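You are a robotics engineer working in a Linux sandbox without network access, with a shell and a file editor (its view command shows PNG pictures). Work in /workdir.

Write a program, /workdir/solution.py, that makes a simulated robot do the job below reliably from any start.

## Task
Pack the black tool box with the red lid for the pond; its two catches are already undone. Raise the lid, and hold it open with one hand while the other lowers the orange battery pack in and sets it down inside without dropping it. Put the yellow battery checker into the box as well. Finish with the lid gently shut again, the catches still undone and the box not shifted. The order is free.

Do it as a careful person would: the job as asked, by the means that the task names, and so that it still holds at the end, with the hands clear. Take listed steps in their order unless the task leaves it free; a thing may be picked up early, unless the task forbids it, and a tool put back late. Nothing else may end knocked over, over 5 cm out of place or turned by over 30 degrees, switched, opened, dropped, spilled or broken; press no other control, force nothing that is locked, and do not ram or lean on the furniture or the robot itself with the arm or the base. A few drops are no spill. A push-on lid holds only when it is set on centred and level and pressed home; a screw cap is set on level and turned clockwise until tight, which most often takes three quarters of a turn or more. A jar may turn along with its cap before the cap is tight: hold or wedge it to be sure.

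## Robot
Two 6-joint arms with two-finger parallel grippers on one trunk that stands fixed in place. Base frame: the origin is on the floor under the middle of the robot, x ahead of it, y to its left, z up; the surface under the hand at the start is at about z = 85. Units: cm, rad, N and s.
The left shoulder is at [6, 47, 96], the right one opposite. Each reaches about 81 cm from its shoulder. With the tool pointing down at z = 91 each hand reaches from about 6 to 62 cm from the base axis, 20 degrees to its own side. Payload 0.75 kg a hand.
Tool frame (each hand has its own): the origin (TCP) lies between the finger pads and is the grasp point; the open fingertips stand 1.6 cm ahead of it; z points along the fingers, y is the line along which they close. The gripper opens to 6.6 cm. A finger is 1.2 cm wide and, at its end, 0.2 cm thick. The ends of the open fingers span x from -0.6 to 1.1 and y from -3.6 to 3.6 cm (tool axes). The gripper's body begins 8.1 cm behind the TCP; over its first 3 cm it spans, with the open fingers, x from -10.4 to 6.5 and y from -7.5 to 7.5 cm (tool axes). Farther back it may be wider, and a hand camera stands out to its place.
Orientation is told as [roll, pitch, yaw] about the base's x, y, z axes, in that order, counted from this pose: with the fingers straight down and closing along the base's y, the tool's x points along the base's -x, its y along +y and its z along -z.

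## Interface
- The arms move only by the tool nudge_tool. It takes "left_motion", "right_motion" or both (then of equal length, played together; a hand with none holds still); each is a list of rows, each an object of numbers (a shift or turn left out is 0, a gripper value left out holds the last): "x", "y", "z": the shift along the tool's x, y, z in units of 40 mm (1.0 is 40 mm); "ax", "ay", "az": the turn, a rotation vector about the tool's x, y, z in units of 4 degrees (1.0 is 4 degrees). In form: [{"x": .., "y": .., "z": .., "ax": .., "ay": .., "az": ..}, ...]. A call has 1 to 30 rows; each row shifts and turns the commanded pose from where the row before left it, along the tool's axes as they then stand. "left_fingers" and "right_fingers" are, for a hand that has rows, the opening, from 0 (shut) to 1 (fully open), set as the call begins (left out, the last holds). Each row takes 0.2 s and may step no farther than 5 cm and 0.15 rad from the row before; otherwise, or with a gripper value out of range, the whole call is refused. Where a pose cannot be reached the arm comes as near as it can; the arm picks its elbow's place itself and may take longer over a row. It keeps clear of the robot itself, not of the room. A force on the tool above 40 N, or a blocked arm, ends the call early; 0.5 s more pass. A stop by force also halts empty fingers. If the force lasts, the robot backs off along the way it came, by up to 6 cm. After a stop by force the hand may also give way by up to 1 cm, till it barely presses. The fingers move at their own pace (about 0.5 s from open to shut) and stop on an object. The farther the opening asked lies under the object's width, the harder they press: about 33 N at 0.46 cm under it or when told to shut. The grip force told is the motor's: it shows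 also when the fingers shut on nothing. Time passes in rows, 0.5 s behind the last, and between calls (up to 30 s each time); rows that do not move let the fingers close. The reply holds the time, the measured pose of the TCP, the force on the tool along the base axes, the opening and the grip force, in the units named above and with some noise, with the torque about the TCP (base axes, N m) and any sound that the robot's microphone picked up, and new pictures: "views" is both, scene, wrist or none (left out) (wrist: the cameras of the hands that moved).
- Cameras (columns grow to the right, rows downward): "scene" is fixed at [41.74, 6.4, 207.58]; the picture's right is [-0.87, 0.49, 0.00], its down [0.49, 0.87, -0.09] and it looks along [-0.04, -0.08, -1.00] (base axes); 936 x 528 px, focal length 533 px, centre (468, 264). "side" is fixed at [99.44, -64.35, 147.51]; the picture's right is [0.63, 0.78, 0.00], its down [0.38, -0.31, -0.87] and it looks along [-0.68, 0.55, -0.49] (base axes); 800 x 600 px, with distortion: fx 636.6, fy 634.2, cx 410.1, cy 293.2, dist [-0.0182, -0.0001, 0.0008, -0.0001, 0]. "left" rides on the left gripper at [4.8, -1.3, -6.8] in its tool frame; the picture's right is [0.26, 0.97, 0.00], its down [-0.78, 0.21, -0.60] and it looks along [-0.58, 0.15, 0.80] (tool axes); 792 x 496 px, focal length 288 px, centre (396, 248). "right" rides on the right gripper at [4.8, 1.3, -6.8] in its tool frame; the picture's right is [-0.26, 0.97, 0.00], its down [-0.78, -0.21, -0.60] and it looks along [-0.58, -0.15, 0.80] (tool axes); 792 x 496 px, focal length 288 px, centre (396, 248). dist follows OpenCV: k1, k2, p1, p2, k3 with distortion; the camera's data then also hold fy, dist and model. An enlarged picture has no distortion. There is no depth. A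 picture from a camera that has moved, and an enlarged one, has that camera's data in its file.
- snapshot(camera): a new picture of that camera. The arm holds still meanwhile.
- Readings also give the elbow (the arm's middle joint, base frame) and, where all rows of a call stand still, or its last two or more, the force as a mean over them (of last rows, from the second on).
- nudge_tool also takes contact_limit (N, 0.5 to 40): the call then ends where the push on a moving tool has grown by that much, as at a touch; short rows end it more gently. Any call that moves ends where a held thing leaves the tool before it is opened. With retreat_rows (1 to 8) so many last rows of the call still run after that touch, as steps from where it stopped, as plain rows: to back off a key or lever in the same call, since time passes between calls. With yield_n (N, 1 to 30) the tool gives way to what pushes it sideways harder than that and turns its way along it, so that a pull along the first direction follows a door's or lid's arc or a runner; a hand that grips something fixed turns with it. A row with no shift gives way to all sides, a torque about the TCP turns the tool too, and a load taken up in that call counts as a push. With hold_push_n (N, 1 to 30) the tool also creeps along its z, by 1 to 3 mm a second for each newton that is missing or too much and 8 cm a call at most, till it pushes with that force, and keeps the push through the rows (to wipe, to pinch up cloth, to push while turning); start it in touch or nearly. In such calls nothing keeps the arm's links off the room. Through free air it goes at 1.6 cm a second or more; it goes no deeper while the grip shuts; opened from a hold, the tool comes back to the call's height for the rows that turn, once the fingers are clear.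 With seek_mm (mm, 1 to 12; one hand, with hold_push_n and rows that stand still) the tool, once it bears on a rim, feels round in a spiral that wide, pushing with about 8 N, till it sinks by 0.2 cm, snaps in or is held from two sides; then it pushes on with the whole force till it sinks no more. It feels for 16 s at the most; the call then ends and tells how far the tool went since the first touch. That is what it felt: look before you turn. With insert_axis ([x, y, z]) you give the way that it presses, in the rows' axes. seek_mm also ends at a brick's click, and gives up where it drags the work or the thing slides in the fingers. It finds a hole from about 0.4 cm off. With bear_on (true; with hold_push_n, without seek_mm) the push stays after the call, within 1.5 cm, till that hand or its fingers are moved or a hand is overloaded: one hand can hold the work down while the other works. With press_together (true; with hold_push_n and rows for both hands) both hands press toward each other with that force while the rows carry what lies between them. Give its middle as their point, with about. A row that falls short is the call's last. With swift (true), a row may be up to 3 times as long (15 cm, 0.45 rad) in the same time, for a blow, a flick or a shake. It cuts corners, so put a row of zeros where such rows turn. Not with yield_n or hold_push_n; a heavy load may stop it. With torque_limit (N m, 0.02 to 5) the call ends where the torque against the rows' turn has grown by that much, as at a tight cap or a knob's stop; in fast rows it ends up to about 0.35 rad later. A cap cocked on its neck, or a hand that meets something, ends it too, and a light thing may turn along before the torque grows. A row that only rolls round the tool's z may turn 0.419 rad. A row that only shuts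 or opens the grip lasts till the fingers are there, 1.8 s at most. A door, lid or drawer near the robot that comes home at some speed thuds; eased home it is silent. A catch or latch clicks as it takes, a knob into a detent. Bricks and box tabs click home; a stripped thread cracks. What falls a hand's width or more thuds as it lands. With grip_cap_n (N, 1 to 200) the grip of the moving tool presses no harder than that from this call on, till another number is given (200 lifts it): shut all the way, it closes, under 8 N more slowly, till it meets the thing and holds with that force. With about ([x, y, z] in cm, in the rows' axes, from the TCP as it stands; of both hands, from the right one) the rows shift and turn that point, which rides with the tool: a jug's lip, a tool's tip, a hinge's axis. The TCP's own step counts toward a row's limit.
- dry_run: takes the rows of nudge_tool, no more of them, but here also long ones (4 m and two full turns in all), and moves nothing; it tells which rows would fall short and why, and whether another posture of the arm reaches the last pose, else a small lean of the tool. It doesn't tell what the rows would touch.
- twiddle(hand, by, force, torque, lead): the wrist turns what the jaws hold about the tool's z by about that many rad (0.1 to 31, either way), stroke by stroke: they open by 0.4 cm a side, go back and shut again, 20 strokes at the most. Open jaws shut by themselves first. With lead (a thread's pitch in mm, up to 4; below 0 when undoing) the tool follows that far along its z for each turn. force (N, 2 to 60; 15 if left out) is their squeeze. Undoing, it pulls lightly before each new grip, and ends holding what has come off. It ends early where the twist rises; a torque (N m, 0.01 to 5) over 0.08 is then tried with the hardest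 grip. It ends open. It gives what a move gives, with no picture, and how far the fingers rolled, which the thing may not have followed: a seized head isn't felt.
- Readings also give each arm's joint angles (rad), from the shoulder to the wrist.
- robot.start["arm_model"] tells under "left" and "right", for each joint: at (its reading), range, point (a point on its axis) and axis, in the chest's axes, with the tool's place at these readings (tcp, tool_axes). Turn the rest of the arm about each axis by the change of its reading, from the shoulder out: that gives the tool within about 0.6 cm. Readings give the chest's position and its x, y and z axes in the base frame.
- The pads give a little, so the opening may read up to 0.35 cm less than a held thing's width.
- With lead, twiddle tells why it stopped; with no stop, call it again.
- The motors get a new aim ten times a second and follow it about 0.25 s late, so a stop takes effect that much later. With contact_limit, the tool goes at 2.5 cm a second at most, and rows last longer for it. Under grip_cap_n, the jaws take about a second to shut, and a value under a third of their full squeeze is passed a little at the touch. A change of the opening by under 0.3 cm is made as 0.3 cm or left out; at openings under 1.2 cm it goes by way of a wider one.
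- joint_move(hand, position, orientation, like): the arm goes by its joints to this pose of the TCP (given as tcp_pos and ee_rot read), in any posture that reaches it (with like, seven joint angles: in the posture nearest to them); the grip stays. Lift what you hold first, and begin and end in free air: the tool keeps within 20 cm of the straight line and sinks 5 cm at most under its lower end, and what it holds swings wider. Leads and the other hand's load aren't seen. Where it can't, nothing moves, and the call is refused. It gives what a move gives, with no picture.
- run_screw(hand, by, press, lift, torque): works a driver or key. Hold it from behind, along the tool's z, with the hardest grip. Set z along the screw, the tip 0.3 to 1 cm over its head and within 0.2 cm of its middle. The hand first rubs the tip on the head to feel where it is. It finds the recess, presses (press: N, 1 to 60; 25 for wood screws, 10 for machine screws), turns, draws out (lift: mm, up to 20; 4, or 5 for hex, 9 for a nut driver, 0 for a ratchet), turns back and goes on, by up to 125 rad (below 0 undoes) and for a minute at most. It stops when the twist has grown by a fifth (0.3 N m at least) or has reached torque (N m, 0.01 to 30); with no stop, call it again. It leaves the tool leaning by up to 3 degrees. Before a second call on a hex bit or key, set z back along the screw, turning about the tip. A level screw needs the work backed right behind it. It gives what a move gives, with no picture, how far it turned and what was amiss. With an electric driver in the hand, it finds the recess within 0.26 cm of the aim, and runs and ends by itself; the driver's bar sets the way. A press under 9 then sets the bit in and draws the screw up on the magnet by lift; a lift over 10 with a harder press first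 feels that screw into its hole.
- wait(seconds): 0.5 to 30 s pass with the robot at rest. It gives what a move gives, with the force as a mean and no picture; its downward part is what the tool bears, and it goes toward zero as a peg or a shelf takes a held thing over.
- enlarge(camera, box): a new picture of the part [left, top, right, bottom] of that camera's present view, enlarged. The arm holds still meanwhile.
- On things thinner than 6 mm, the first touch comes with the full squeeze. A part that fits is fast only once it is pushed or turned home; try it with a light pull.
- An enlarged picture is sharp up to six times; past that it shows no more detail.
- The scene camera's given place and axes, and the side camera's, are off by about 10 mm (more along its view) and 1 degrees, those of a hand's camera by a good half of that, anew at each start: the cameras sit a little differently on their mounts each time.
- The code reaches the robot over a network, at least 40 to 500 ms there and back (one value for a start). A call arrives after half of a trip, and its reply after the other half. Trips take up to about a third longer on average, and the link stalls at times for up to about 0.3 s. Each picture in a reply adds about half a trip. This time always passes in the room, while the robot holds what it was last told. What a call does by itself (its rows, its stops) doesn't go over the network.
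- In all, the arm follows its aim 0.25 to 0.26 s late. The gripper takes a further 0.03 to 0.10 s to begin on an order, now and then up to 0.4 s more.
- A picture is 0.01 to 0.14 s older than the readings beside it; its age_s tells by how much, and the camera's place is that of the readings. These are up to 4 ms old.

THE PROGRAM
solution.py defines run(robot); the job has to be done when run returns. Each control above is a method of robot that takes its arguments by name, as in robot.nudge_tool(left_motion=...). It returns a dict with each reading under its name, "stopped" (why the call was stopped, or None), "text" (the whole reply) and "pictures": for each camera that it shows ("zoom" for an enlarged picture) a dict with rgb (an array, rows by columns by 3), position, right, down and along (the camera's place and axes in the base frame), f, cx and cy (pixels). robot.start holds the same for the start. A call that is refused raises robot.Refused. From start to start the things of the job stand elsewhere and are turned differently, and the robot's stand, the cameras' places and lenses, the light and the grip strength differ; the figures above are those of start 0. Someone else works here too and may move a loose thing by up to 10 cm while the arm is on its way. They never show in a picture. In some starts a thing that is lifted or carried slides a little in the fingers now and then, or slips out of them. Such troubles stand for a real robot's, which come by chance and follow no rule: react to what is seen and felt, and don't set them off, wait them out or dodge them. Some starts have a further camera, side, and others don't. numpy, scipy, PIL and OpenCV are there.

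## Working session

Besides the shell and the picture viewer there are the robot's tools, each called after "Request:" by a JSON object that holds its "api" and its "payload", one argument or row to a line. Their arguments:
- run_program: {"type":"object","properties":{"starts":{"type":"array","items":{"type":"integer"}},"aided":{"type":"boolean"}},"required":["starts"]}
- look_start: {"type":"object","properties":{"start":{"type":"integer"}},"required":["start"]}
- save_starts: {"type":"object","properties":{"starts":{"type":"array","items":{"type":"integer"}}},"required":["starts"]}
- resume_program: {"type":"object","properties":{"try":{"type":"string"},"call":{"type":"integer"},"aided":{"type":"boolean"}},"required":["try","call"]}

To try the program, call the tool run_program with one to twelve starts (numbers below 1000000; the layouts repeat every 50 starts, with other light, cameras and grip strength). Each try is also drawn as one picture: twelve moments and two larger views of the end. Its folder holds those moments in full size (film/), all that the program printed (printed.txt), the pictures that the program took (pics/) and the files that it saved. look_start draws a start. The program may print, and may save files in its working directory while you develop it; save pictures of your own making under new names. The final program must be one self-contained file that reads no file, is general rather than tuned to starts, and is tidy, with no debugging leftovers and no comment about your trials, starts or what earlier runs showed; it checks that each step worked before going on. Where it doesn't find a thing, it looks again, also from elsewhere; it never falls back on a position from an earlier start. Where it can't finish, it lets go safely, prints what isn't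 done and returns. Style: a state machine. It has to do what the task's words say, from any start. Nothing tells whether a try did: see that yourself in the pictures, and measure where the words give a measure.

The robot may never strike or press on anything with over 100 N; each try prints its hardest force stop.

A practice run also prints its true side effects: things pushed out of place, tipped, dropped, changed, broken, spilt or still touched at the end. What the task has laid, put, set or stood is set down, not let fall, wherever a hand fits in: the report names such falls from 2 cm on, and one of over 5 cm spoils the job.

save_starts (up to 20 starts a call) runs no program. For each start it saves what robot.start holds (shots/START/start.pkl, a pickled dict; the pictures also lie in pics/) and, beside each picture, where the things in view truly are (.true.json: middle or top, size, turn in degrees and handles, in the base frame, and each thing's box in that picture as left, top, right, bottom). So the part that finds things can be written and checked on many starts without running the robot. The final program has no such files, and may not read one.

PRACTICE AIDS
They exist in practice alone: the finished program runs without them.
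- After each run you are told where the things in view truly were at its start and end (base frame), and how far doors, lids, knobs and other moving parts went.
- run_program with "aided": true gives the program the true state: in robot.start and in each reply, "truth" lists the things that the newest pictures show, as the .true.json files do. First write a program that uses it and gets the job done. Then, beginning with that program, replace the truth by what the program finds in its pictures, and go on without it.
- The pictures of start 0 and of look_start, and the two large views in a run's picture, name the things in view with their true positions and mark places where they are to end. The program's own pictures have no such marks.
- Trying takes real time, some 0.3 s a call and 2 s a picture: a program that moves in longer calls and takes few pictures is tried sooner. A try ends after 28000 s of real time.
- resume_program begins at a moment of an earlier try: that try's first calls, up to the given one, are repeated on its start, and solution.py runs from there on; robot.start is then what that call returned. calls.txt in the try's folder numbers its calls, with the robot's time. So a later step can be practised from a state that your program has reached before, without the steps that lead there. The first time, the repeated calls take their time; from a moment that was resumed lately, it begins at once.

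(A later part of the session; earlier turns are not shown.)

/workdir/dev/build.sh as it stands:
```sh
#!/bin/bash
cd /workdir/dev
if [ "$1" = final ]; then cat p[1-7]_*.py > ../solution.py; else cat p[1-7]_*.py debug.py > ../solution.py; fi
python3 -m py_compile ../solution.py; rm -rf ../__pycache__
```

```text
truly, parts that move: tool box lid turns from 0 (shut) to 105 (open) degrees: -0 at the start, -0 to 99.6 on the way, -0 at the end; vice jaw slides from 0 (shut) to 80 (open) mm: 0 at the start, 0 to 0 on the way, 0 at the end; vice screw bar turns from 0 (shut) to 200 (open) degrees: 0 at the start, 0 to 0 on the way, 0 at the end; rudder push rod slides from 0 (shut) to 7 (open) mm: -0 at the start, -0 to -0 on the way, -0 at the end; rudder servo wheel turns from 0 (shut) to 45 (open) degrees: 0 at the start, 0 to 0 on the way, 0 at the end; tray power lead turns from 0 (shut) to -25 (open) degrees: 0 at the start, 0 to 0 on the way, 0 at the end; port drive shaft turns from 0 (shut) to 360 (open) degrees: -0 at the start, -0 to -0 on the way, -0 at the end; right tool box catch turns from 0 (shut) to 100 (open) degrees: 100 at the start, 100 to 100 on the way, 100 at the end
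The lid isn't gently shut with the box in its place; it is lifted and lowered again.
The lid isn't gently shut with the box in its place; it is lifted and lowered again.
The box is packed and shut.

start 230: the program ran to its end; ended at 457 s after 264 calls; force stops 0; side effects: none; picture: runs/027_start230/film.png
truly, at the start (base frame, cm): tool box lid middle [47.1, -2.7, 101.7], turned to -0.0 degrees (shut 0.0, open 105.0); radio battery pack middle [54.2, -48.2, 87.5], turned 119.0 degrees; tool box middle [46.9, -2.8, 91.1], turned -80.0 degrees; battery checker middle [54.6, 29.1, 86.5], turned 11.0 degrees; vice jaw middle [33.0, -77.0, 92.0], slid to 0.0 (shut 0.0, open 8.0); right tool box catch middle [36.6, -15.9, 93.7], turned to 100.0 degrees (shut 0.0, open 100.0); vice screw bar middle [25.5, -77.0, 89.6], turned to 0.0 degrees (shut 0.0, open 200.0)
truly, at the end (base frame, cm): tool box lid middle [47.1, -2.7, 101.7], turned to -0.0 degrees (shut 0.0, open 105.0); radio battery pack middle [51.5, -8.9, 87.9], turned -134.0 degrees; tool box middle [46.9, -2.7, 91.1], turned -80.0 degrees; battery checker middle [48.4, 4.1, 86.9], turned -23.0 degrees; vice jaw middle [33.0, -77.0, 92.0], slid to 0.0 (shut 0.0, open 8.0); right tool box catch middle [36.7, -15.9, 93.7], turned to 100.0 degrees (shut 0.0, open 100.0); vice screw bar middle [25.5, -77.0, 89.6], turned to 0.0 degrees (shut 0.0, open 200.0)
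truly, parts that move: tool box lid turns from 0 (shut) to 105 (open) degrees: -0 at the start, -0 to 81.4 on the way, -0 at the end; vice jaw slides from 0 (shut) to 80 (open) mm: 0 at the start, 0 to 0 on the way, 0 at the end; right tool box catch turns from 0 (shut) to 100 (open) degrees: 100 at the start, 100 to 100 on the way, 100 at the end; vice screw bar turns from 0 (shut) to 200 (open) degrees: 0 at the start, 0 to 0 on the way, 0 at the end; left tool box catch turns from 0 (shut) to 100 (open) degrees: 100 at the start, 100 to 100 on the way, 100 at the end; tray power lead turns from 0 (shut) to -25 (open) degrees: 0 at the start, 0 to 0 on the way, 0 at the end; rudder servo wheel turns from 0 (shut) to 45 (open) degrees: 0 at the start, 0 to 0 on the way, 0 at the end; plane servo wheel turns from 0 (shut) to 45 (open) degrees: -0 at the start, -0 to -0 on the way, -0 at the end
Setback: the pack isn't where it was
The box is packed and shut.

start 231: the program ran to its end; ended at 490 s after 243 calls; force stops 0; side effects: none; picture: runs/027_start231/film.png
truly, at the start (base frame, cm): tool box lid middle [45.8, 0.0, 101.7], turned to -0.0 degrees (shut 0.0, open 105.0); radio battery pack middle [31.1, -29.5, 87.5], turned 53.0 degrees; tool box middle [45.6, 0.0, 91.1], turned -90.0 degrees; battery checker middle [40.0, 30.0, 86.5], turned -78.0 degrees; vice jaw middle [28.0, -67.0, 92.0], slid to 0.0 (shut 0.0, open 8.0); vice screw bar middle [20.5, -67.0, 89.6], turned to 0.0 degrees (shut 0.0, open 200.0); left tool box catch middle [33.2, 11.2, 93.7], turned to 100.0 degrees (shut 0.0, open 100.0); right tool box catch middle [33.2, -11.2, 93.7], turned to 100.0 degrees (shut 0.0, open 100.0); hull end cap middle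 [58.5, 55.0, 85.8], turned -90.0 degrees; brass nut middle [60.2, -54.6, 86.6], turned 2.0 degrees; deck hatch plate middle [60.0, -41.0, 85.3], turned -90.0 degrees; steel parts dish middle [60.0, -58.0, 87.1], turned -90.0 degrees; rudder push rod middle [69.6, 43.4, 95.9], slid to -0.0 (shut 0.0, open 0.7); tray power lead middle [61.2, 25.5, 92.1], turned to 0.0 degrees (shut 0.0, open -25.0); rudder servo wheel middle [65.8, 29.3, 95.4], turned to 0.0 degrees (shut 0.0, open 45.0)
truly, at the end (base frame, cm): tool box lid middle [46.3, 0.3, 101.7], turned to -0.0 degrees (shut 0.0, open 105.0); radio battery pack middle [50.1, -5.9, 87.9], turned 34.0 degrees; tool box middle [46.1, 0.3, 91.1], turned -91.0 degrees; battery checker middle [49.0, 7.0, 86.9], turned -35.0 degrees; vice jaw middle [28.0, -67.0, 92.0], slid to 0.0 (shut 0.0, open 8.0); vice screw bar middle [20.5, -67.0, 89.6], turned to 0.0 degrees (shut 0.0, open 200.0); left tool box catch middle [34.0, 11.7, 93.7], turned to 100.0 degrees (shut 0.0, open 100.0); right tool box catch middle [33.6, -10.7, 93.7], turned to 100.0 degrees (shut 0.0, open 100.0); hull end cap middle [58.5, 55.0, 85.8], turned -90.0 degrees; brass nut middle [60.2, -54.6, 86.6], turned 2.0 degrees; deck hatch plate middle [60.0, -41.0, 85.3], turned -90.0 degrees; steel parts dish middle [60.0, -58.0, 87.1], turned -90.0 degrees; rudder push rod middle [69.6, 43.4, 95.9], slid to -0.0 (shut 0.0, open 0.7); tray power lead middle [61.2, 25.5, 92.1], turned to 0.0 degrees (shut 0.0, open -25.0); rudder servo wheel middle [65.8, 29.3, 95.4], turned to 0.0 degrees (shut 0.0, open 45.0)
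truly, parts that move: tool box lid turns from 0 (shut) to 105 (open) degrees: -0 at the start, -0 to 86.2 on the way, -0 at the end; vice jaw slides from 0 (shut) to 80 (open) mm: 0 at the start, 0 to 0 on the way, 0 at the end; vice screw bar turns from 0 (shut) to 200 (open) degrees: 0 at the start, 0 to 0 on the way, 0 at the end; left tool box catch turns from 0 (shut) to 100 (open) degrees: 100 at the start, 100 to 100 on the way, 100 at the end; right tool box catch turns from 0 (shut) to 100 (open) degrees: 100 at the start, 100 to 100 on the way, 100 at the end; rudder push rod slides from 0 (shut) to 7 (open) mm: -0 at the start, -0 to -0 on the way, -0 at the end; tray power lead turns from 0 (shut) to -25 (open) degrees: 0 at the start, 0 to 0 on the way, 0 at the end; rudder servo wheel turns from 0 (shut) to 45 (open) degrees: 0 at the start, 0 to 0 on the way, 0 at the end
The box is packed and shut.

start 282: the program ran to its end; ended at 507 s after 225 calls; force stops 0; side effects: none; picture: runs/027_start282/film.png
truly, at the start (base frame, cm): tool box lid middle [41.4, 2.2, 101.7], turned to -0.0 degrees (shut 0.0, open 105.0); radio battery pack middle [42.2, -44.4, 87.5], turned -163.0 degrees; tool box middle [41.2, 2.3, 91.1], turned -97.0 degrees; battery checker middle [41.2, 33.5, 86.5], turned 87.0 degrees; vice jaw middle [28.0, -72.0, 92.0], slid to 0.0 (shut 0.0, open 8.0); vice screw bar middle [20.5, -72.0, 89.6], turned to 0.0 degrees (shut 0.0, open 200.0); left tool box catch middle [30.4, 14.9, 93.7], turned to 100.0 degrees (shut 0.0, open 100.0); hull end cap middle [58.5, 50.0, 85.8], turned -90.0 degrees; deck hatch plate middle [60.0, -46.0, 85.3], turned -90.0 degrees; brass nut middle [60.2, -59.6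, 86.6], turned 2.0 degrees; steel parts dish middle [60.0, -63.0, 87.1], turned -90.0 degrees
truly, at the end (base frame, cm): tool box lid middle [41.7, 2.3, 101.7], turned to -0.0 degrees (shut 0.0, open 105.0); radio battery pack middle [44.3, -4.1, 87.9], turned -155.0 degrees; tool box middle [41.5, 2.3, 91.1], turned -96.0 degrees; battery checker middle [45.0, 11.2, 86.9], turned -142.0 degrees; vice jaw middle [28.0, -72.0, 92.0], slid to 0.0 (shut 0.0, open 8.0); vice screw bar middle [20.5, -72.0, 89.6], turned to 0.0 degrees (shut 0.0, open 200.0); left tool box catch middle [30.4, 14.8, 93.7], turned to 100.0 degrees (shut 0.0, open 100.0); hull end cap middle [58.5, 50.0, 85.8], turned -90.0 degrees; deck hatch plate middle [60.0, -46.0, 85.3], turned -90.0 degrees; rudder push rod middle [69.6, 38.4, 95.9], slid to -0.0 (shut 0.0, open 0.7)
truly, parts that move: tool box lid turns from 0 (shut) to 105 (open) degrees: -0 at the start, -0 to 90 on the way, -0 at the end; vice jaw slides from 0 (shut) to 80 (open) mm: 0 at the start, 0 to 0 on the way, 0 at the end; vice screw bar turns from 0 (shut) to 200 (open) degrees: 0 at the start, 0 to 0 on the way, 0 at the end; left tool box catch turns from 0 (shut) to 100 (open) degrees: 100 at the start, 100 to 100 on the way, 100 at the end; tray power lead turns from 0 (shut) to -25 (open) degrees: 0 at the start, 0 to 0 on the way, 0 at the end; rudder servo wheel turns from 0 (shut) to 45 (open) degrees: 0 at the start, 0 to 0 on the way, 0 at the end; right tool box catch turns from 0 (shut) to 100 (open) degrees: 100 at the start, 100 to 100 on the way, 100 at the end; plane servo wheel turns from 0 (shut) to 45 (open) degrees: -0 at the start, -0 to -0 on the way, -0 at the end
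The box is packed and shut.

start 333: the program ran to its end; ended at 416 s after 245 calls; force stops 0; side effects: none; picture: runs/027_start333/film.png
truly, at the start (base frame, cm): tool box lid middle [39.6, 2.2, 101.7], turned to -0.0 degrees (shut 0.0, open 105.0); radio battery pack middle [30.3, -23.6, 87.5], turned -57.0 degrees; tool box middle [39.8, 2.2, 91.1], turned 86.0 degrees; battery checker middle [38.7, 42.5, 86.5], turned 104.0 degrees; vice jaw middle [23.0, -67.0, 92.0], slid to 0.0 (shut 0.0, open 8.0); vice screw bar middle [15.5, -67.0, 89.6], turned to 0.0 degrees (shut 0.0, open 200.0); hull end cap middle [53.5, 55.0, 85.8], turned -90.0 degrees; brass nut middle [55.2, -54.6, 86.6], turned 2.0 degrees; deck hatch plate middle [55.0, -41.0, 85.3], turned -90.0 degrees; rudder push rod middle [64.6, 43.4, 95.9], slid to -0.0 (shut 0.0, open 0.7); steel parts dish middle [55.0, -58.0, 87.1], turned -90.0 degrees; brass nut middle [57.2, -55.0, 86.6], turned -90.0 degrees; rudder servo wheel middle [60.8, 29.3, 95.4], turned to 0.0 degrees (shut 0.0, open 45.0); tray power lead middle [56.2, 25.5, 92.1], turned to 0.0 degrees (shut 0.0, open -25.0); brass nut middle [58.4, -56.8, 86.6], turned -67.0 degrees; port drive shaft middle [65.2, 49.6, 92.8], turned to -0.0 degrees (shut 0.0, open 360.0)
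truly, at the end (base frame, cm): tool box lid middle [39.6, 2.2, 101.7], turned to -0.0 degrees (shut 0.0, open 105.0); radio battery pack middle [35.2, -3.2, 87.9], turned -47.0 degrees; tool box middle [39.8, 2.1, 91.1], turned 86.0 degrees; battery checker middle [36.9, 8.6, 86.9], turned -132.0 degrees; vice jaw middle [23.0, -67.0, 92.0], slid to 0.0 (shut 0.0, open 8.0); vice screw bar middle [15.5, -67.0, 89.6], turned to 0.0 degrees (shut 0.0, open 200.0); hull end cap middle [53.5, 55.0, 85.8], turned -90.0 degrees; brass nut middle [55.2, -54.6, 86.6], turned 2.0 degrees; deck hatch plate middle [55.0, -41.0, 85.3], turned -90.0 degrees; rudder push rod middle [64.6, 43.4, 95.9], slid to -0.0 (shut 0.0, open 0.7); steel parts dish middle [55.0, -58.0, 87.1], turned -90.0 degrees; brass nut middle [57.2, -55.0, 86.6], turned -90.0 degrees; rudder servo wheel middle [60.8, 29.3, 95.4], turned to 0.0 degrees (shut 0.0, open 45.0); tray power lead middle [56.2, 25.5, 92.1], turned to 0.0 degrees (shut 0.0, open -25.0); brass nut middle [58.4, -56.8, 86.6], turned -67.0 degrees; brass nut middle [58.0, -59.1, 86.6], turned -21.0 degrees
truly, parts that move: tool box lid turns from 0 (shut) to 105 (open) degrees: -0 at the start, -0 to 100.1 on the way, -0 at the end; vice jaw slides from 0 (shut) to 80 (open) mm: 0 at the start, 0 to 0 on the way, 0 at the end; vice screw bar turns from 0 (shut) to 200 (open) degrees: 0 at the start, 0 to 0 on the way, 0 at the end; rudder push rod slides from 0 (shut) to 7 (open) mm: -0 at the start, -0 to -0 on the way, -0 at the end; rudder servo wheel turns from 0 (shut) to 45 (open) degrees: 0 at the start, 0 to 0 on the way, 0 at the end; tray power lead turns from 0 (shut) to -25 (open) degrees: 0 at the start, 0 to 0 on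 the way, 0 at the end; port drive shaft turns from 0 (shut) to 360 (open) degrees: -0 at the start, -0 to -0 on the way, -0 at the end; right tool box catch turns from 0 (shut) to 100 (open) degrees: 100 at the start, 100 to 100 on the way, 100 at the end
The box is packed and shut.

start 385: the program ran to its end; ended at 415 s after 225 calls; force stops 0; side effects: none; picture: runs/027_start385/film.png
truly, at the start (base frame, cm): tool box lid middle [40.8, -5.0, 101.7], turned to -0.0 degrees (shut 0.0, open 105.0); radio battery pack middle [46.3, -34.6, 87.5], turned -167.0 degrees; tool box middle [40.6, -5.0, 91.1], turned -90.0 degrees; battery checker middle [36.0, 36.1, 86.5], turned 143.0 degrees; vice jaw middle [23.0, -72.0, 92.0], slid to 0.0 (shut 0.0, open 8.0); right tool box catch middle [28.2, -16.2, 93.7], turned to 100.0 degrees (shut 0.0, open 100.0); hull end cap middle [53.5, 50.0, 85.8], turned -90.0 degrees; vice screw bar middle [15.5, -72.0, 89.6], turned to 0.0 degrees (shut 0.0, open 200.0); deck hatch plate middle [55.0, -46.0, 85.3], turned -90.0 degrees; brass nut middle [55.2, -59.6, 86.6], turned 2.0 degrees; rudder push rod middle [64.6, 38.4, 95.9], slid to -0.0 (shut 0.0, open 0.7); steel parts dish middle [55.0, -63.0, 87.1], turned -90.0 degrees; brass nut middle [57.2, -60.0, 86.6], turned -90.0 degrees; port drive shaft middle [65.2, 44.6, 92.8], turned to -0.0 degrees (shut 0.0, open 360.0); rudder servo wheel middle [60.8, 24.3, 95.4], turned to 0.0 degrees (shut 0.0, open 45.0); brass nut middle [58.4, -61.8, 86.6], turned -67.0 degrees
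truly, at the end (base frame, cm): tool box lid middle [41.1, -4.8, 101.7], turned to -0.0 degrees (shut 0.0, open 105.0); radio battery pack middle [44.8, -16.5, 87.9], turned 138.0 degrees; tool box middle [40.9, -4.8, 91.1], turned -90.0 degrees; battery checker middle [43.6, 2.2, 86.9], turned 136.0 degrees; vice jaw middle [23.0, -72.0, 92.0], slid to 0.0 (shut 0.0, open 8.0); right tool box catch middle [28.5, -16.0, 93.7], turned to 100.0 degrees (shut 0.0, open 100.0); hull end cap middle [53.5, 50.0, 85.8], turned -90.0 degrees; vice screw bar middle [15.5, -72.0, 89.6], turned to 0.0 degrees (shut 0.0, open 200.0); deck hatch plate middle [55.0, -46.0, 85.3], turned -90.0 degrees; brass nut middle [55.2, -59.6, 86.6], turned 2.0 degrees; rudder push rod middle [64.6, 38.4, 95.9], slid to -0.0 (shut 0.0, open 0.7); steel parts dish middle [55.0, -63.0, 87.1], turned -90.0 degrees; brass nut middle [57.2, -60.0, 86.6], turned -90.0 degrees; port drive shaft middle [65.2, 44.6, 92.8], turned to -0.0 degrees (shut 0.0, open 360.0); brass nut middle [58.4, -61.8, 86.6], turned -67.0 degrees; rudder servo wheel middle [60.8, 24.3, 95.4], turned to 0.0 degrees (shut 0.0, open 45.0)
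truly, parts that move: tool box lid turns from 0 (shut) to 105 (open) degrees: -0 at the start, -0 to 90.7 on the way, -0 at the end; vice jaw slides from 0 (shut) to 80 (open) mm: 0 at the start, 0 to 0 on the way, 0 at the end; right tool box catch turns from 0 (shut) to 100 (open) degrees: 100 at the start, 100 to 100 on the way, 100 at the end; vice screw bar turns from 0 (shut) to 200 (open) degrees: 0 at the start, 0 to 0 on the way, 0 at the end; rudder push rod slides from 0 (shut) to 7 (open) mm: -0 at the start, -0 to -0 on the way, -0 at the end; port drive shaft turns from 0 (shut) to 360 (open) degrees: -0 at the start, -0 to -0 on the way, -0 at the end; rudder servo wheel turns from 0 (shut) to 45 (open) degrees: 0 at the start, 0 to 0 on the way, 0 at the end; left tool box catch turns from 0 (shut) to 100 (open) degrees: 100 at the start, 100 to 100 on the way, 100 at the end
The box is packed and shut.
```

```bash
cd /workdir/runs; ls 027_start209; head -c 1500 027_start209/calls.txt; echo; grep -c "" 027_start*/calls.txt; grep -n -i "thud\|stopped" 027_start*/calls.txt | cut -c1-260 | head -30
```

```text
calls.txt
film
film.png
pics
printed.txt
solution.py
1 0.3 s snapshot
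2 0.9 s snapshot
3 1.5 s enlarge
4 9.1 s nudge_tool
5 9.3 s snapshot
6 16.4 s nudge_tool
7 22.5 s nudge_tool
8 22.7 s snapshot
9 30.8 s nudge_tool
10 33.7 s nudge_tool
11 33.9 s snapshot
12 40.6 s nudge_tool
13 47.2 s nudge_tool
14 47.4 s snapshot
15 54.2 s nudge_tool
16 54.4 s snapshot
17 62.3 s nudge_tool
18 62.5 s snapshot
19 69.3 s nudge_tool
20 70.2 s snapshot
21 70.9 s snapshot
22 71.4 s snapshot
23 78.4 s nudge_tool
24 78.6 s snapshot
25 79.4 s snapshot
26 80.2 s snapshot
27 93.4 s nudge_tool
28 101.4 s nudge_tool
29 101.6 s snapshot
30 103.6 s nudge_tool
31 104.7 s nudge_tool
32 104.9 s snapshot
33 107.0 s nudge_tool
34 119.7 s nudge_tool
35 119.9 s snapshot
36 121.8 s nudge_tool
37 122.9 s nudge_tool
38 123.1 s snapshot
39 126.3 s nudge_tool
40 127.5 s nudge_tool
41 128.6 s nudge_tool
42 129.7 s nudge_tool
43 131.4 s nudge_tool
44 131.6 s snapshot
45 133.1 s nudge_tool
46 135.3 s nudge_tool
47 135.5 s snapshot
48 143.6 s nudge_tool
49 147.9 s nudge_tool
50 149.0 s nudge_tool
51 150.1 s nudge_tool
52 152.2 s nudge_tool
53 153.3 s nudge_tool
54 153.5 s snapshot
55 154.8 s nudge_tool
56 155.9 s nudge_tool
57 157.0 s nudge_tool
58 158.9 s nudge_tool
59 160.7 s nudge_tool
60 161.8 s nudge_tool
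61 162.7 s nudge_tool
62 163.8 s nudge_tool
63 165.7 s nudge_tool
64 165.9 s snapshot
65 172.7 s nudge_tool
66 181.9 s nudge_tool
67 182.1 s snapshot
68 184.2 s nudge_tool
69 185.3 s nudge_tool
70 185.5 s snapshot
71 188.5 s nudge_tool
72 189.6 s nudge_tool
73 191.3
027_start163/calls.txt:277
027_start167/calls.txt:263
027_start175/calls.txt:313
027_start208/calls.txt:286
027_start209/calls.txt:223
027_start230/calls.txt:264
027_start231/calls.txt:243
027_start282/calls.txt:225
027_start303/calls.txt:345
027_start333/calls.txt:245
027_start385/calls.txt:225
027_start458/calls.txt:254
```

View /workdir/runs/027_start209/film.png

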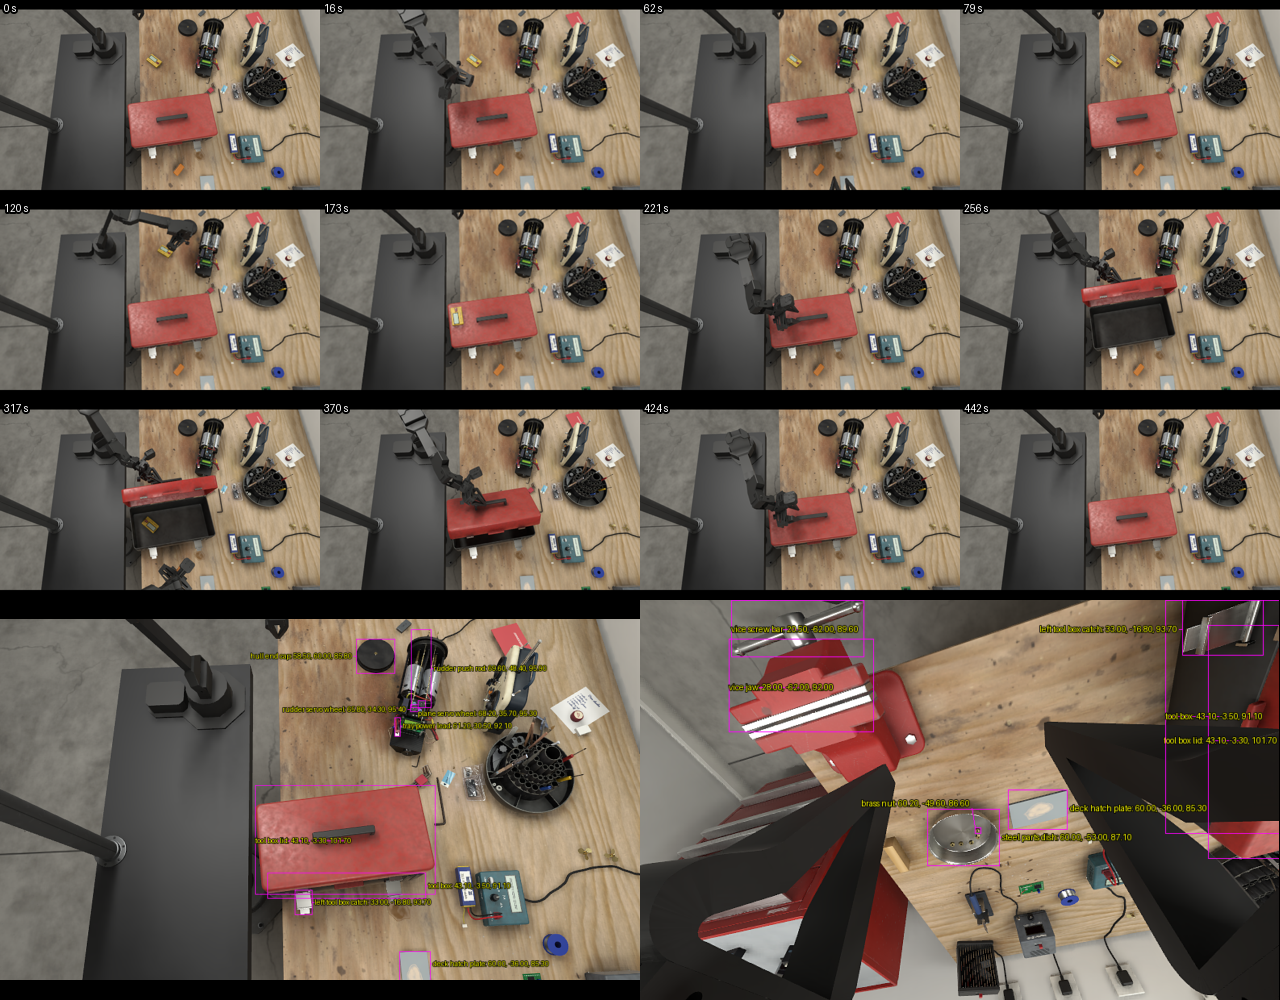

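```bash
cd /workdir/dev; cat debug.py; cat summ.py; ./build.sh
```

```text
# ---- development wrapper
import pickle, time, traceback, re
SEEN=set()
np.set_printoptions(suppress=True,precision=2,linewidth=190)
LOG=open('log.txt','w'); DATA=[]; VIEWS=[]
def log(*a): print(*a,file=LOG,flush=True)
class Spy:
    def __init__(s,robot):
        s.r=robot; s.start=robot.start; s.Refused=robot.Refused; s.T={}; s.n=0; s.pics=0; s.note(robot.start); s.first=dict(s.T)
    def note(s,r):
        for t in r.get('truth',[]):
            o=s.T.get(t['name'])
            if o and t['name'] in NAMES.values() and t['foot_top_z'][0]<85.2 and o['foot_top_z'][0]<85.2 and np.linalg.norm(np.subtract(o['centre'],t['centre']))>.35: log('   MOVED',s.n,t['name'],o['centre'],o['yaw'],'->',t['centre'],t['yaw'])
            s.T[t['name']]=t
        s.pics+=len(r.get('pictures') or {})
        if r.get('stopped'): log('   STOP',s.n,r['stopped'])
        for l in r.get('text','').split('\n'):
            if 'heard' in l: log('   HEARD',s.n,l)
            elif not re.match(r"(time_s|left_|right_|chest|left joints allow|right joints allow|$)",l) and l[:25] not in SEEN or 'out of reach' in l:
                SEEN.add(l[:25]); log('   TEXT',s.n,l[:200])
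    def __getattr__(s,k):
        def f(**kw):
            r=getattr(s.r,k)(**kw); s.n+=1; s.note(r); return r
        return f
    def tr(s):
        if 'tool box lid' not in s.T: return ''
        b=s.box(s.T); b0=s.box(s.first)
        return f"[lid {s.T['tool box lid']['now']} shift {b[:2]-b0[:2]} {np.degrees(wrap(b[2]-b0[2])):.1f}]"
    @staticmethod
    def box(T):
        L=T['tool box lid']; p=np.array(L['pivot']); ax=L['axis']; a=np.arctan2(ax[1],ax[0])+np.pi/2
        return np.array([p[0]+10.55*np.cos(a),p[1]+10.55*np.sin(a),a])
NAMES={'pack':'radio battery pack','checker':'battery checker'}
def traced(cls,name,info=lambda *a,**k:''):
    f=getattr(cls,name)
    def g(self,*a,**k):
        try: r=f(self,*a,**k)
        except Exception as e:
            log(f'#{SPY.n} {name} RAISES',e); raise
        t=info(self,r,*a,**k)
        if t is not None: log(f'#{SPY.n} {name}',t,SPY.tr())
        return r
    g.__name__=name
    setattr(cls,name,g)
def bel(j):
    b=j.belief; d=b['box']-b['station']
    return f"bel lid {np.degrees(b['lid'][0]):.1f} shift {d[:2]} {np.degrees(d[2]):.1f}"
def hs(h): return f"{h.hand[0]}{'+-'[h.bend<0]}{h.part}"
def th(t): 
    x=SPY.T.get(NAMES[t.name]); return f"{t.name} bel {t.belief[t.name][:2]} {np.degrees(t.belief[t.name][2]):.0f} "+(f"true {x['centre']} {x['yaw']} tilt {x['tilt']} foot {x['foot_top_z'][0]}" if x else '')
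_obs=Belief.observe
def observe(self,view,image,edges,pose_of,*a,**k):
    g=pose_of(); f=_obs(self,view,image,edges,pose_of,*a,**k)
    log(f'      fit {SPY.n}',f.good,f.count,round(f.share,2),np.degrees(f.x[:3]).round(1),f.x[3:].round(1),'BODY' if edges is body_edges else '')
    if not f.good or SPY.n%3==0: FITS.append((SPY.n,view.rgb.astype(np.uint8),view.free.copy(),view.f,view.centre,g,f.pose,view.project(apply(f.pose,edges(inv(f.pose)[:3,3])[0])),f.good,edges is lid_edges))
    return f
FITS=[]; KEEP=False
Belief.observe=observe
_follow=Arm.follow
def follow(self,path,*a,**k):
    q0=self.readings.copy(); cmd=np.asarray(path)-self.error()+self.lead
    try: _follow(self,path,*a,**k)
    finally: DATA.append((SPY.n,self.hand,q0,cmd,self.readings.copy(),None,self.load is not None))
Arm.follow=follow
traced(Job,'survey',lambda j,r:f"box {j.belief['box']} "+(f"true {Spy.box(SPY.T)}" if SPY.T else '')+' off '+' '.join(str(np.degrees(a.error()).round(1)) for a in j.arms.values()))
traced(Job,'choose',lambda j,r:f"{r.__name__} "+(f"{j.thing.name} {j.placer.hand} {hs(j.ways.parts(j.goal)[0])} {j.ways.parts(j.goal)[1]*5}" if r.__name__ in ('raise_lid','fetch','pass_over') else ''))
traced(Workplace,'pinch',lambda j,r,h:f"{hs(h)} w {j.arms[h.hand].width} err {untwist(inv(j.belief.place('lid')@h.grip)@j.arms[h.hand].pose)[3:]}")
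traced(Workplace,'unpinch',lambda j,r,h:hs(h)+' '+bel(j))
traced(Workplace,'turn_lid',lambda j,r,h,a:f"{hs(h)} {np.degrees(a):.0f} w {j.arms[h.hand].width} {bel(j)}")
traced(Workplace,'ease_home',lambda j,r,h:f"{hs(h)} w {j.arms[h.hand].width} {bel(j)}")
traced(Workplace,'pick',lambda j,r,a,t,tilt:f"{r} {a.hand} tilt {np.degrees(tilt):.0f} w {a.width} {th(t)}")
traced(Thing,'leave',lambda t,r:f"z {ZL[-1]:.2f} {th(t)}")
traced(Workplace,'see_thing',lambda j,r,t,v:f"{r} h{t.size[2]} L{t.level} {th(t)}")
traced(Workplace,'see_load',lambda j,r,t:f"{j.belief[t.name][:2]} {np.degrees(j.belief[t.name][2]):.0f} true tilt {SPY.T.get(NAMES[t.name],{}).get('tilt')}")
traced(Job,'setback',lambda j,r,w,s:f"{w} -> {r.__name__}")
traced(Job,'recover',lambda j,r:f"{r.__name__} state {j.lid_state} {bel(j)}")
traced(Workplace,'draw_box',lambda j,r,by:f"{by} {bel(j)}")
traced(Belief,'best_of',lambda b,r,*a:f'WIDE {r}' if r[1]==2.5 else None)
traced(Job,'shut',lambda j,r:bel(j))
_cc=Arm.check_command
def cc(a):
    g=gap(a.kin.forward(a.aim),a.measured); log('   PARK',SPY.n,a.hand,np.round(g,3).tolist(),'RESYNC' if g[0]>.9 or g[1]>.022 else ''); _cc(a)
Arm.check_command=cc
ZL=[]
_leave=Thing.leave
def leave(t):
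    ZL.append((t.carrier.pose@inv(t.grasp))[2,3]); _leave(t)
Thing.leave=leave
_stow=plan_stow
def plan_stow(*a,**k):
    r=_stow(*a,**k); log('      stow plan',round(np.degrees(a[1].angle)),'tilt',round(np.degrees(r[1])),'gap',round(r[2],2),(inv(a[1].box)@r[0][0])[:2,3]); return r
def run(robot):
    global SPY
    SPY=Spy(robot); t0=time.time()
    try: Job(SPY).run()
    except Exception: log(traceback.format_exc()[-900:]); print('FAILED')
    log('calls',SPY.n,'pics',SPY.pics,'real',round(time.time()-t0),'cpu',round(time.process_time()))
    pickle.dump(DATA,open('data.pkl','wb'))
    if KEEP: pickle.dump(FITS,open('fits.pkl','wb'))
    for k,(n,rgb,free,f,c,g,p,uv,good,_) in enumerate(FITS):
        im=rgb[:,:,::-1].copy(); im[free==0,0]=140
        for u in uv:
            if abs(u).max()<5000: cv2.circle(im,(int(u[0]*16),int(u[1]*16)),20,(0,255,0) if good else (255,0,255),-1,cv2.LINE_AA,4)
        cv2.putText(im,str(n),(4,24),0,.8,(0,255,255),2); cv2.imwrite(f'fit_{n:03d}_{k:02d}.jpg',im)
import sys,glob,re,os
for d in sorted(glob.glob('/workdir/runs/%s*'%sys.argv[1]),key=lambda d:int(d.split('start')[1])):
    if not os.path.exists(d+'/log.txt'): print(d,open(d+'/printed.txt').read()); continue
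    L=open(d+'/log.txt').read().split('\n'); out=[]; ms=0; me=0
    for l in L:
        m=re.search(r'\[lid (\S+) shift \[\s*(\S+)\s+(\S+)\s*\] (\S+)\]',l)
        if m: lid,x,y,a=map(float,m.groups()); ms=max(ms,(x*x+y*y)**.5)
        b=re.search(r'bel lid (\S+)',l)
        if b and m: me=max(me,abs(float(b.group(1))-lid))
        w=l.split()
        if len(w)<2: continue
        if w[1]=='pinch' and 'RAISES' not in l: out.append(w[2])
        if w[1]=='leave': out.append('%s↓%.1f@%.0f(t%s)'%(w[4][0],float(w[3]),lid,re.search(r'tilt (\S+)',l).group(1) if 'tilt' in l else '?'))
        if w[1]=='setback': out.append('!'+w[0]+' '+l.split('setback ')[1].split(' ->')[0])
        if w[0] in('HEARD','STOP'): out.append(' '.join(w[:2])+('' if 'thud' in l else ' '+l.strip()[8:70]))
        if 'RESYNC' in l or 'out of reach' in l: out.append(' '.join(w[:2])+(' RESYNC' if 'RESYNC' in l else ' '+l[-32:]))
        if w[1]=='best_of': out.append('W'+w[0])
        if w[1]=='draw_box': out.append('DRAW'+w[2])
        if w[0]=='MOVED': out.append('MV'+w[1])
        if 'Traceback' in l or 'Error' in l: out.append('CRASH '+l)
    print(d.split('/')[-1],'|',', '.join(out),'| maxshift %.1f liderr %.1f end'%(ms,me),lid,x,y,a,'badfits',sum('fit' in l and 'False' in l and 'BODY' not in l for l in L),'body',sum('True' in l and 'BODY' in l for l in L),'/',sum('BODY' in l for l in L),L[-2],'|',open(d+'/printed.txt').read().strip().split('\n')[-1][:60])
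```

Request:
{"api": "run_program", "payload": {
  "starts": [209,167,175,303],
  "aided": true
}}

```text
start 209: the program ran to its end; ended at 424 s after 219 calls; force stops 0; side effects: none; picture: runs/028_start209/film.png
truly, at the start (base frame, cm): tool box lid middle [43.1, -3.9, 101.7], turned to -0.0 degrees (shut 0.0, open 105.0); radio battery pack middle [45.9, -26.4, 87.5], turned 47.0 degrees; tool box middle [43.1, -4.1, 91.1], turned 6.0 degrees; battery checker middle [35.9, 36.5, 86.5], turned -43.0 degrees; vice jaw middle [28.0, -62.0, 92.0], slid to 0.0 (shut 0.0, open 8.0); vice screw bar middle [20.5, -62.0, 89.6], turned to 0.0 degrees (shut 0.0, open 200.0); left tool box catch middle [33.2, -17.5, 93.7], turned to 100.0 degrees (shut 0.0, open 100.0); brass nut middle [60.2, -49.6, 86.6], turned 2.0 degrees; tray power lead middle [61.2, 30.5, 92.1], turned to 0.0 degrees (shut 0.0, open -25.0); steel parts dish middle [60.0, -53.0, 87.1], turned -90.0 degrees; rudder servo wheel middle [65.8, 34.3, 95.4], turned to 0.0 degrees (shut 0.0, open 45.0); hull end cap middle [58.5, 60.0, 85.8], turned -90.0 degrees; deck hatch plate middle [60.0, -36.0, 85.3], turned -90.0 degrees; rudder push rod middle [69.6, 48.4, 95.9], slid to -0.0 (shut 0.0, open 0.7); plane servo wheel middle [68.2, 35.7, 95.3], turned to -0.0 degrees (shut 0.0, open 45.0)
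truly, at the end (base frame, cm): tool box lid middle [43.4, -4.4, 101.7], turned to -0.0 degrees (shut 0.0, open 105.0); radio battery pack middle [43.8, -0.8, 87.9], turned 65.0 degrees; tool box middle [43.4, -4.6, 91.1], turned 7.0 degrees; battery checker middle [32.3, -3.4, 86.9], turned 132.0 degrees; vice jaw middle [28.0, -62.0, 92.0], slid to 0.0 (shut 0.0, open 8.0); vice screw bar middle [20.5, -62.0, 89.6], turned to 0.0 degrees (shut 0.0, open 200.0); left tool box catch middle [33.8, -18.3, 93.7], turned to 100.0 degrees (shut 0.0, open 100.0); tray power lead middle [61.2, 30.5, 92.1], turned to 0.0 degrees (shut 0.0, open -25.0); brass nut middle [60.2, -49.6, 86.6], turned 2.0 degrees; rudder servo wheel middle [65.8, 34.3, 95.4], turned to 0.0 degrees (shut 0.0, open 45.0); steel parts dish middle [60.0, -53.0, 87.1], turned -90.0 degrees; hull end cap middle [58.5, 60.0, 85.8], turned -90.0 degrees; rudder push rod middle [69.6, 48.4, 95.9], slid to -0.0 (shut 0.0, open 0.7); deck hatch plate middle [60.0, -36.0, 85.3], turned -90.0 degrees; plane servo wheel middle [68.2, 35.7, 95.3], turned to -0.0 degrees (shut 0.0, open 45.0)
truly, parts that move: tool box lid turns from 0 (shut) to 105 (open) degrees: -0 at the start, -0 to 76.9 on the way, -0 at the end; vice jaw slides from 0 (shut) to 80 (open) mm: 0 at the start, 0 to 0 on the way, 0 at the end; vice screw bar turns from 0 (shut) to 200 (open) degrees: 0 at the start, 0 to 0 on the way, 0 at the end; left tool box catch turns from 0 (shut) to 100 (open) degrees: 100 at the start, 100 to 100 on the way, 100 at the end; tray power lead turns from 0 (shut) to -25 (open) degrees: 0 at the start, 0 to 0 on the way, 0 at the end; rudder servo wheel turns from 0 (shut) to 45 (open) degrees: 0 at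 the start, 0 to 0 on the way, 0 at the end; rudder push rod slides from 0 (shut) to 7 (open) mm: -0 at the start, -0 to -0 on the way, -0 at the end; plane servo wheel turns from 0 (shut) to 45 (open) degrees: -0 at the start, -0 to -0 on the way, -0 at the end
Setback: the checker isn't where it was
The box is packed and shut.

start 167: the program ran to its end; ended at 487 s after 289 calls; force stops 1, the hardest at 40 N; side effects: none; picture: runs/028_start167/film.png
truly, at the start (base frame, cm): tool box lid middle [42.0, -0.7, 101.7], turned to -0.0 degrees (shut 0.0, open 105.0); radio battery pack middle [43.3, -30.8, 87.5], turned -84.0 degrees; tool box middle [42.0, -0.9, 91.1], turned 2.0 degrees; battery checker middle [44.4, 30.5, 86.5], turned 174.0 degrees; vice jaw middle [28.0, -62.0, 92.0], slid to 0.0 (shut 0.0, open 8.0); vice screw bar middle [20.5, -62.0, 89.6], turned to 0.0 degrees (shut 0.0, open 200.0); left tool box catch middle [31.2, -13.6, 93.7], turned to 100.0 degrees (shut 0.0, open 100.0); brass nut middle [60.2, -49.6, 86.6], turned 2.0 degrees; steel parts dish middle [60.0, -53.0, 87.1], turned -90.0 degrees; tray power lead middle [61.2, 30.5, 92.1], turned to 0.0 degrees (shut 0.0, open -25.0); rudder servo wheel middle [65.8, 34.3, 95.4], turned to 0.0 degrees (shut 0.0, open 45.0); hull end cap middle [58.5, 60.0, 85.8], turned -90.0 degrees; brass nut middle [62.2, -50.0, 86.6], turned -90.0 degrees; deck hatch plate middle [60.0, -36.0, 85.3], turned -90.0 degrees; rudder push rod middle [69.6, 48.4, 95.9], slid to -0.0 (shut 0.0, open 0.7); brass nut middle [63.0, -54.1, 86.6], turned -21.0 degrees
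truly, at the end (base frame, cm): tool box lid middle [42.1, -0.3, 101.7], turned to -0.0 degrees (shut 0.0, open 105.0); radio battery pack middle [45.8, 3.4, 87.9], turned -123.0 degrees; tool box middle [42.1, -0.5, 91.1], turned 2.0 degrees; battery checker middle [35.1, 2.4, 86.9], turned 60.0 degrees; vice jaw middle [28.0, -62.0, 92.0], slid to 0.0 (shut 0.0, open 8.0); vice screw bar middle [20.5, -62.0, 89.6], turned to 0.0 degrees (shut 0.0, open 200.0); left tool box catch middle [31.3, -13.2, 93.7], turned to 100.0 degrees (shut 0.0, open 100.0); brass nut middle [60.2, -49.6, 86.6], turned 2.0 degrees; steel parts dish middle [60.0, -53.0, 87.1], turned -90.0 degrees; tray power lead middle [61.2, 30.5, 92.1], turned to 0.0 degrees (shut 0.0, open -25.0); rudder servo wheel middle [65.8, 34.3, 95.4], turned to 0.0 degrees (shut 0.0, open 45.0); brass nut middle [62.2, -50.0, 86.6], turned -90.0 degrees; hull end cap middle [58.5, 60.0, 85.8], turned -90.0 degrees; deck hatch plate middle [60.0, -36.0, 85.3], turned -90.0 degrees; rudder push rod middle [69.6, 48.4, 95.9], slid to -0.0 (shut 0.0, open 0.7); brass nut middle [63.4, -51.8, 86.6], turned -67.0 degrees
truly, parts that move: tool box lid turns from 0 (shut) to 105 (open) degrees: -0 at the start, -0 to 96.1 on the way, -0 at the end; vice jaw slides from 0 (shut) to 80 (open) mm: 0 at the start, 0 to 0 on the way, 0 at the end; vice screw bar turns from 0 (shut) to 200 (open) degrees: 0 at the start, 0 to 0 on the way, 0 at the end; left tool box catch turns from 0 (shut) to 100 (open) degrees: 100 at the start, 100 to 100 on the way, 100 at the end; tray power lead turns from 0 (shut) to -25 (open) degrees: 0 at the start, 0 to 0 on the way, 0 at the end; rudder servo wheel turns from 0 (shut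) to 45 (open) degrees: 0 at the start, 0 to 0 on the way, 0 at the end; rudder push rod slides from 0 (shut) to 7 (open) mm: -0 at the start, -0 to -0 on the way, -0 at the end; right tool box catch turns from 0 (shut) to 100 (open) degrees: 100 at the start, 100 to 100 on the way, 100 at the end
Setback: stopped in row 4 (left hand): the force on the tool passed its limit at 40 N (the readings are from after the stop); the commanded pose is now the measured one
The lid isn't gently shut with the box in its place; it is lifted and lowered again.
The box is packed and shut.

start 175: the program ran to its end; ended at 486 s after 226 calls; force stops 0; side effects: none; picture: runs/028_start175/film.png
truly, at the start (base frame, cm): tool box lid middle [42.4, -4.3, 101.7], turned to -0.0 degrees (shut 0.0, open 105.0); radio battery pack middle [43.1, -22.7, 87.5], turned -100.0 degrees; tool box middle [42.3, -4.1, 91.1], turned -170.0 degrees; battery checker middle [50.8, 29.1, 86.5], turned -80.0 degrees; vice jaw middle [28.0, -62.0, 92.0], slid to 0.0 (shut 0.0, open 8.0); vice screw bar middle [20.5, -62.0, 89.6], turned to 0.0 degrees (shut 0.0, open 200.0); brass nut middle [60.2, -49.6, 86.6], turned 2.0 degrees; tray power lead middle [61.2, 30.5, 92.1], turned to 0.0 degrees (shut 0.0, open -25.0); steel parts dish middle [60.0, -53.0, 87.1], turned -90.0 degrees; rudder servo wheel middle [65.8, 34.3, 95.4], turned to 0.0 degrees (shut 0.0, open 45.0); hull end cap middle [58.5, 60.0, 85.8], turned -90.0 degrees; brass nut middle [62.2, -50.0, 86.6], turned -90.0 degrees; deck hatch plate middle [60.0, -36.0, 85.3], turned -90.0 degrees; rudder push rod middle [69.6, 48.4, 95.9], slid to -0.0 (shut 0.0, open 0.7); brass nut middle [63.4, -51.8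, 86.6], turned -67.0 degrees; brass nut middle [63.0, -54.1, 86.6], turned -21.0 degrees
truly, at the end (base frame, cm): tool box lid middle [42.2, -3.9, 101.7], turned to -0.0 degrees (shut 0.0, open 105.0); radio battery pack middle [32.0, -9.1, 87.9], turned -119.0 degrees; tool box middle [42.2, -3.7, 91.1], turned -170.0 degrees; battery checker middle [44.5, -5.4, 86.9], turned -49.0 degrees; vice jaw middle [28.0, -62.0, 92.0], slid to 0.0 (shut 0.0, open 8.0); vice screw bar middle [20.5, -62.0, 89.6], turned to 0.0 degrees (shut 0.0, open 200.0); brass nut middle [60.2, -49.6, 86.6], turned 2.0 degrees; steel parts dish middle [60.0, -53.0, 87.1], turned -90.0 degrees; tray power lead middle [61.2, 30.5, 92.1], turned to 0.0 degrees (shut 0.0, open -25.0); rudder servo wheel middle [65.8, 34.3, 95.4], turned to 0.0 degrees (shut 0.0, open 45.0); brass nut middle [62.2, -50.0, 86.6], turned -90.0 degrees; hull end cap middle [58.5, 60.0, 85.8], turned -90.0 degrees; deck hatch plate middle [60.0, -36.0, 85.3], turned -90.0 degrees
truly, parts that move: tool box lid turns from 0 (shut) to 105 (open) degrees: -0 at the start, -0 to 79 on the way, -0 at the end; vice jaw slides from 0 (shut) to 80 (open) mm: 0 at the start, 0 to 0 on the way, 0 at the end; vice screw bar turns from 0 (shut) to 200 (open) degrees: 0 at the start, 0 to 0 on the way, 0 at the end; tray power lead turns from 0 (shut) to -25 (open) degrees: 0 at the start, 0 to 0 on the way, 0 at the end; rudder servo wheel turns from 0 (shut) to 45 (open) degrees: 0 at the start, 0 to 0 on the way, 0 at the end; rudder push rod slides from 0 (shut) to 7 (open) mm: -0 at the start, -0 to -0 on the way, -0 at the end; left tool box catch turns from 0 (shut) to 100 (open) degrees: 100 at the start,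 100 to 100 on the way, 100 at the end; right tool box catch turns from 0 (shut) to 100 (open) degrees: 100 at the start, 100 to 100 on the way, 100 at the end
Setback: the pack isn't where it was
The box is packed and shut.

start 303: the program ran to its end; ended at 413 s after 251 calls; force stops 0; side effects: none; picture: runs/028_start303/film.png
truly, at the start (base frame, cm): tool box lid middle [39.3, -1.6, 101.7], turned to -0.0 degrees (shut 0.0, open 105.0); radio battery pack middle [45.1, -35.7, 87.5], turned -10.0 degrees; tool box middle [39.5, -1.6, 91.1], turned 85.0 degrees; battery checker middle [42.9, 29.5, 86.5], turned -114.0 degrees; vice jaw middle [23.0, -67.0, 92.0], slid to 0.0 (shut 0.0, open 8.0); vice screw bar middle [15.5, -67.0, 89.6], turned to 0.0 degrees (shut 0.0, open 200.0); hull end cap middle [53.5, 55.0, 85.8], turned -90.0 degrees; brass nut middle [55.2, -54.6, 86.6], turned 2.0 degrees; deck hatch plate middle [55.0, -41.0, 85.3], turned -90.0 degrees; rudder push rod middle [64.6, 43.4, 95.9], slid to -0.0 (shut 0.0, open 0.7); steel parts dish middle [55.0, -58.0, 87.1], turned -90.0 degrees; brass nut middle [57.2, -55.0, 86.6], turned -90.0 degrees; rudder servo wheel middle [60.8, 29.3, 95.4], turned to 0.0 degrees (shut 0.0, open 45.0); tray power lead middle [56.2, 25.5, 92.1], turned to 0.0 degrees (shut 0.0, open -25.0); brass nut middle [58.4, -56.8, 86.6], turned -67.0 degrees; port drive shaft middle [65.2, 49.6, 92.8], turned to -0.0 degrees (shut 0.0, open 360.0)
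truly, at the end (base frame, cm): tool box lid middle [39.6, -1.4, 101.7], turned to -0.0 degrees (shut 0.0, open 105.0); radio battery pack middle [35.2, -6.8, 87.9], turned 123.0 degrees; tool box middle [39.9, -1.4, 91.1], turned 84.0 degrees; battery checker middle [37.0, 5.7, 86.9], turned -130.0 degrees; vice jaw middle [23.0, -67.0, 92.0], slid to 0.0 (shut 0.0, open 8.0); vice screw bar middle [15.5, -67.0, 89.6], turned to 0.0 degrees (shut 0.0, open 200.0); hull end cap middle [53.5, 55.0, 85.8], turned -90.0 degrees; brass nut middle [55.2, -54.6, 86.6], turned 2.0 degrees; rudder push rod middle [64.6, 43.4, 95.9], slid to -0.0 (shut 0.0, open 0.7); deck hatch plate middle [55.0, -41.0, 85.3], turned -90.0 degrees; steel parts dish middle [55.0, -58.0, 87.1], turned -90.0 degrees; rudder servo wheel middle [60.8, 29.3, 95.4], turned to 0.0 degrees (shut 0.0, open 45.0); tray power lead middle [56.2, 25.5, 92.1], turned to 0.0 degrees (shut 0.0, open -25.0); port drive shaft middle [65.2, 49.6, 92.8], turned to -0.0 degrees (shut 0.0, open 360.0); plane servo wheel middle [63.2, 30.7, 95.3], turned to -0.0 degrees (shut 0.0, open 45.0); brass nut middle [58.4, -56.8, 86.6], turned -67.0 degrees
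truly, parts that move: tool box lid turns from 0 (shut) to 105 (open) degrees: -0 at the start, -0 to 90.8 on the way, -0 at the end; vice jaw slides from 0 (shut) to 80 (open) mm: 0 at the start, 0 to 0 on the way, 0 at the end; vice screw bar turns from 0 (shut) to 200 (open) degrees: 0 at the start, 0 to 0 on the way, 0 at the end; rudder push rod slides from 0 (shut) to 7 (open) mm: -0 at the start, -0 to -0 on the way, -0 at the end; rudder servo wheel turns from 0 (shut) to 45 (open) degrees: 0 at the start, 0 to 0 on the way, 0 at the end; tray power lead turns from 0 (shut) to -25 (open) degrees: 0 at the start, 0 to 0 on the way, 0 at the end; port drive shaft turns from 0 (shut) to 360 (open) degrees: -0 at the start, -0 to -0 on the way, -0 at the end; right tool box catch turns from 0 (shut) to 100 (open) degrees: 100 at the start, 100 to 100 on the way, 100 at the end
The box is packed and shut.
```

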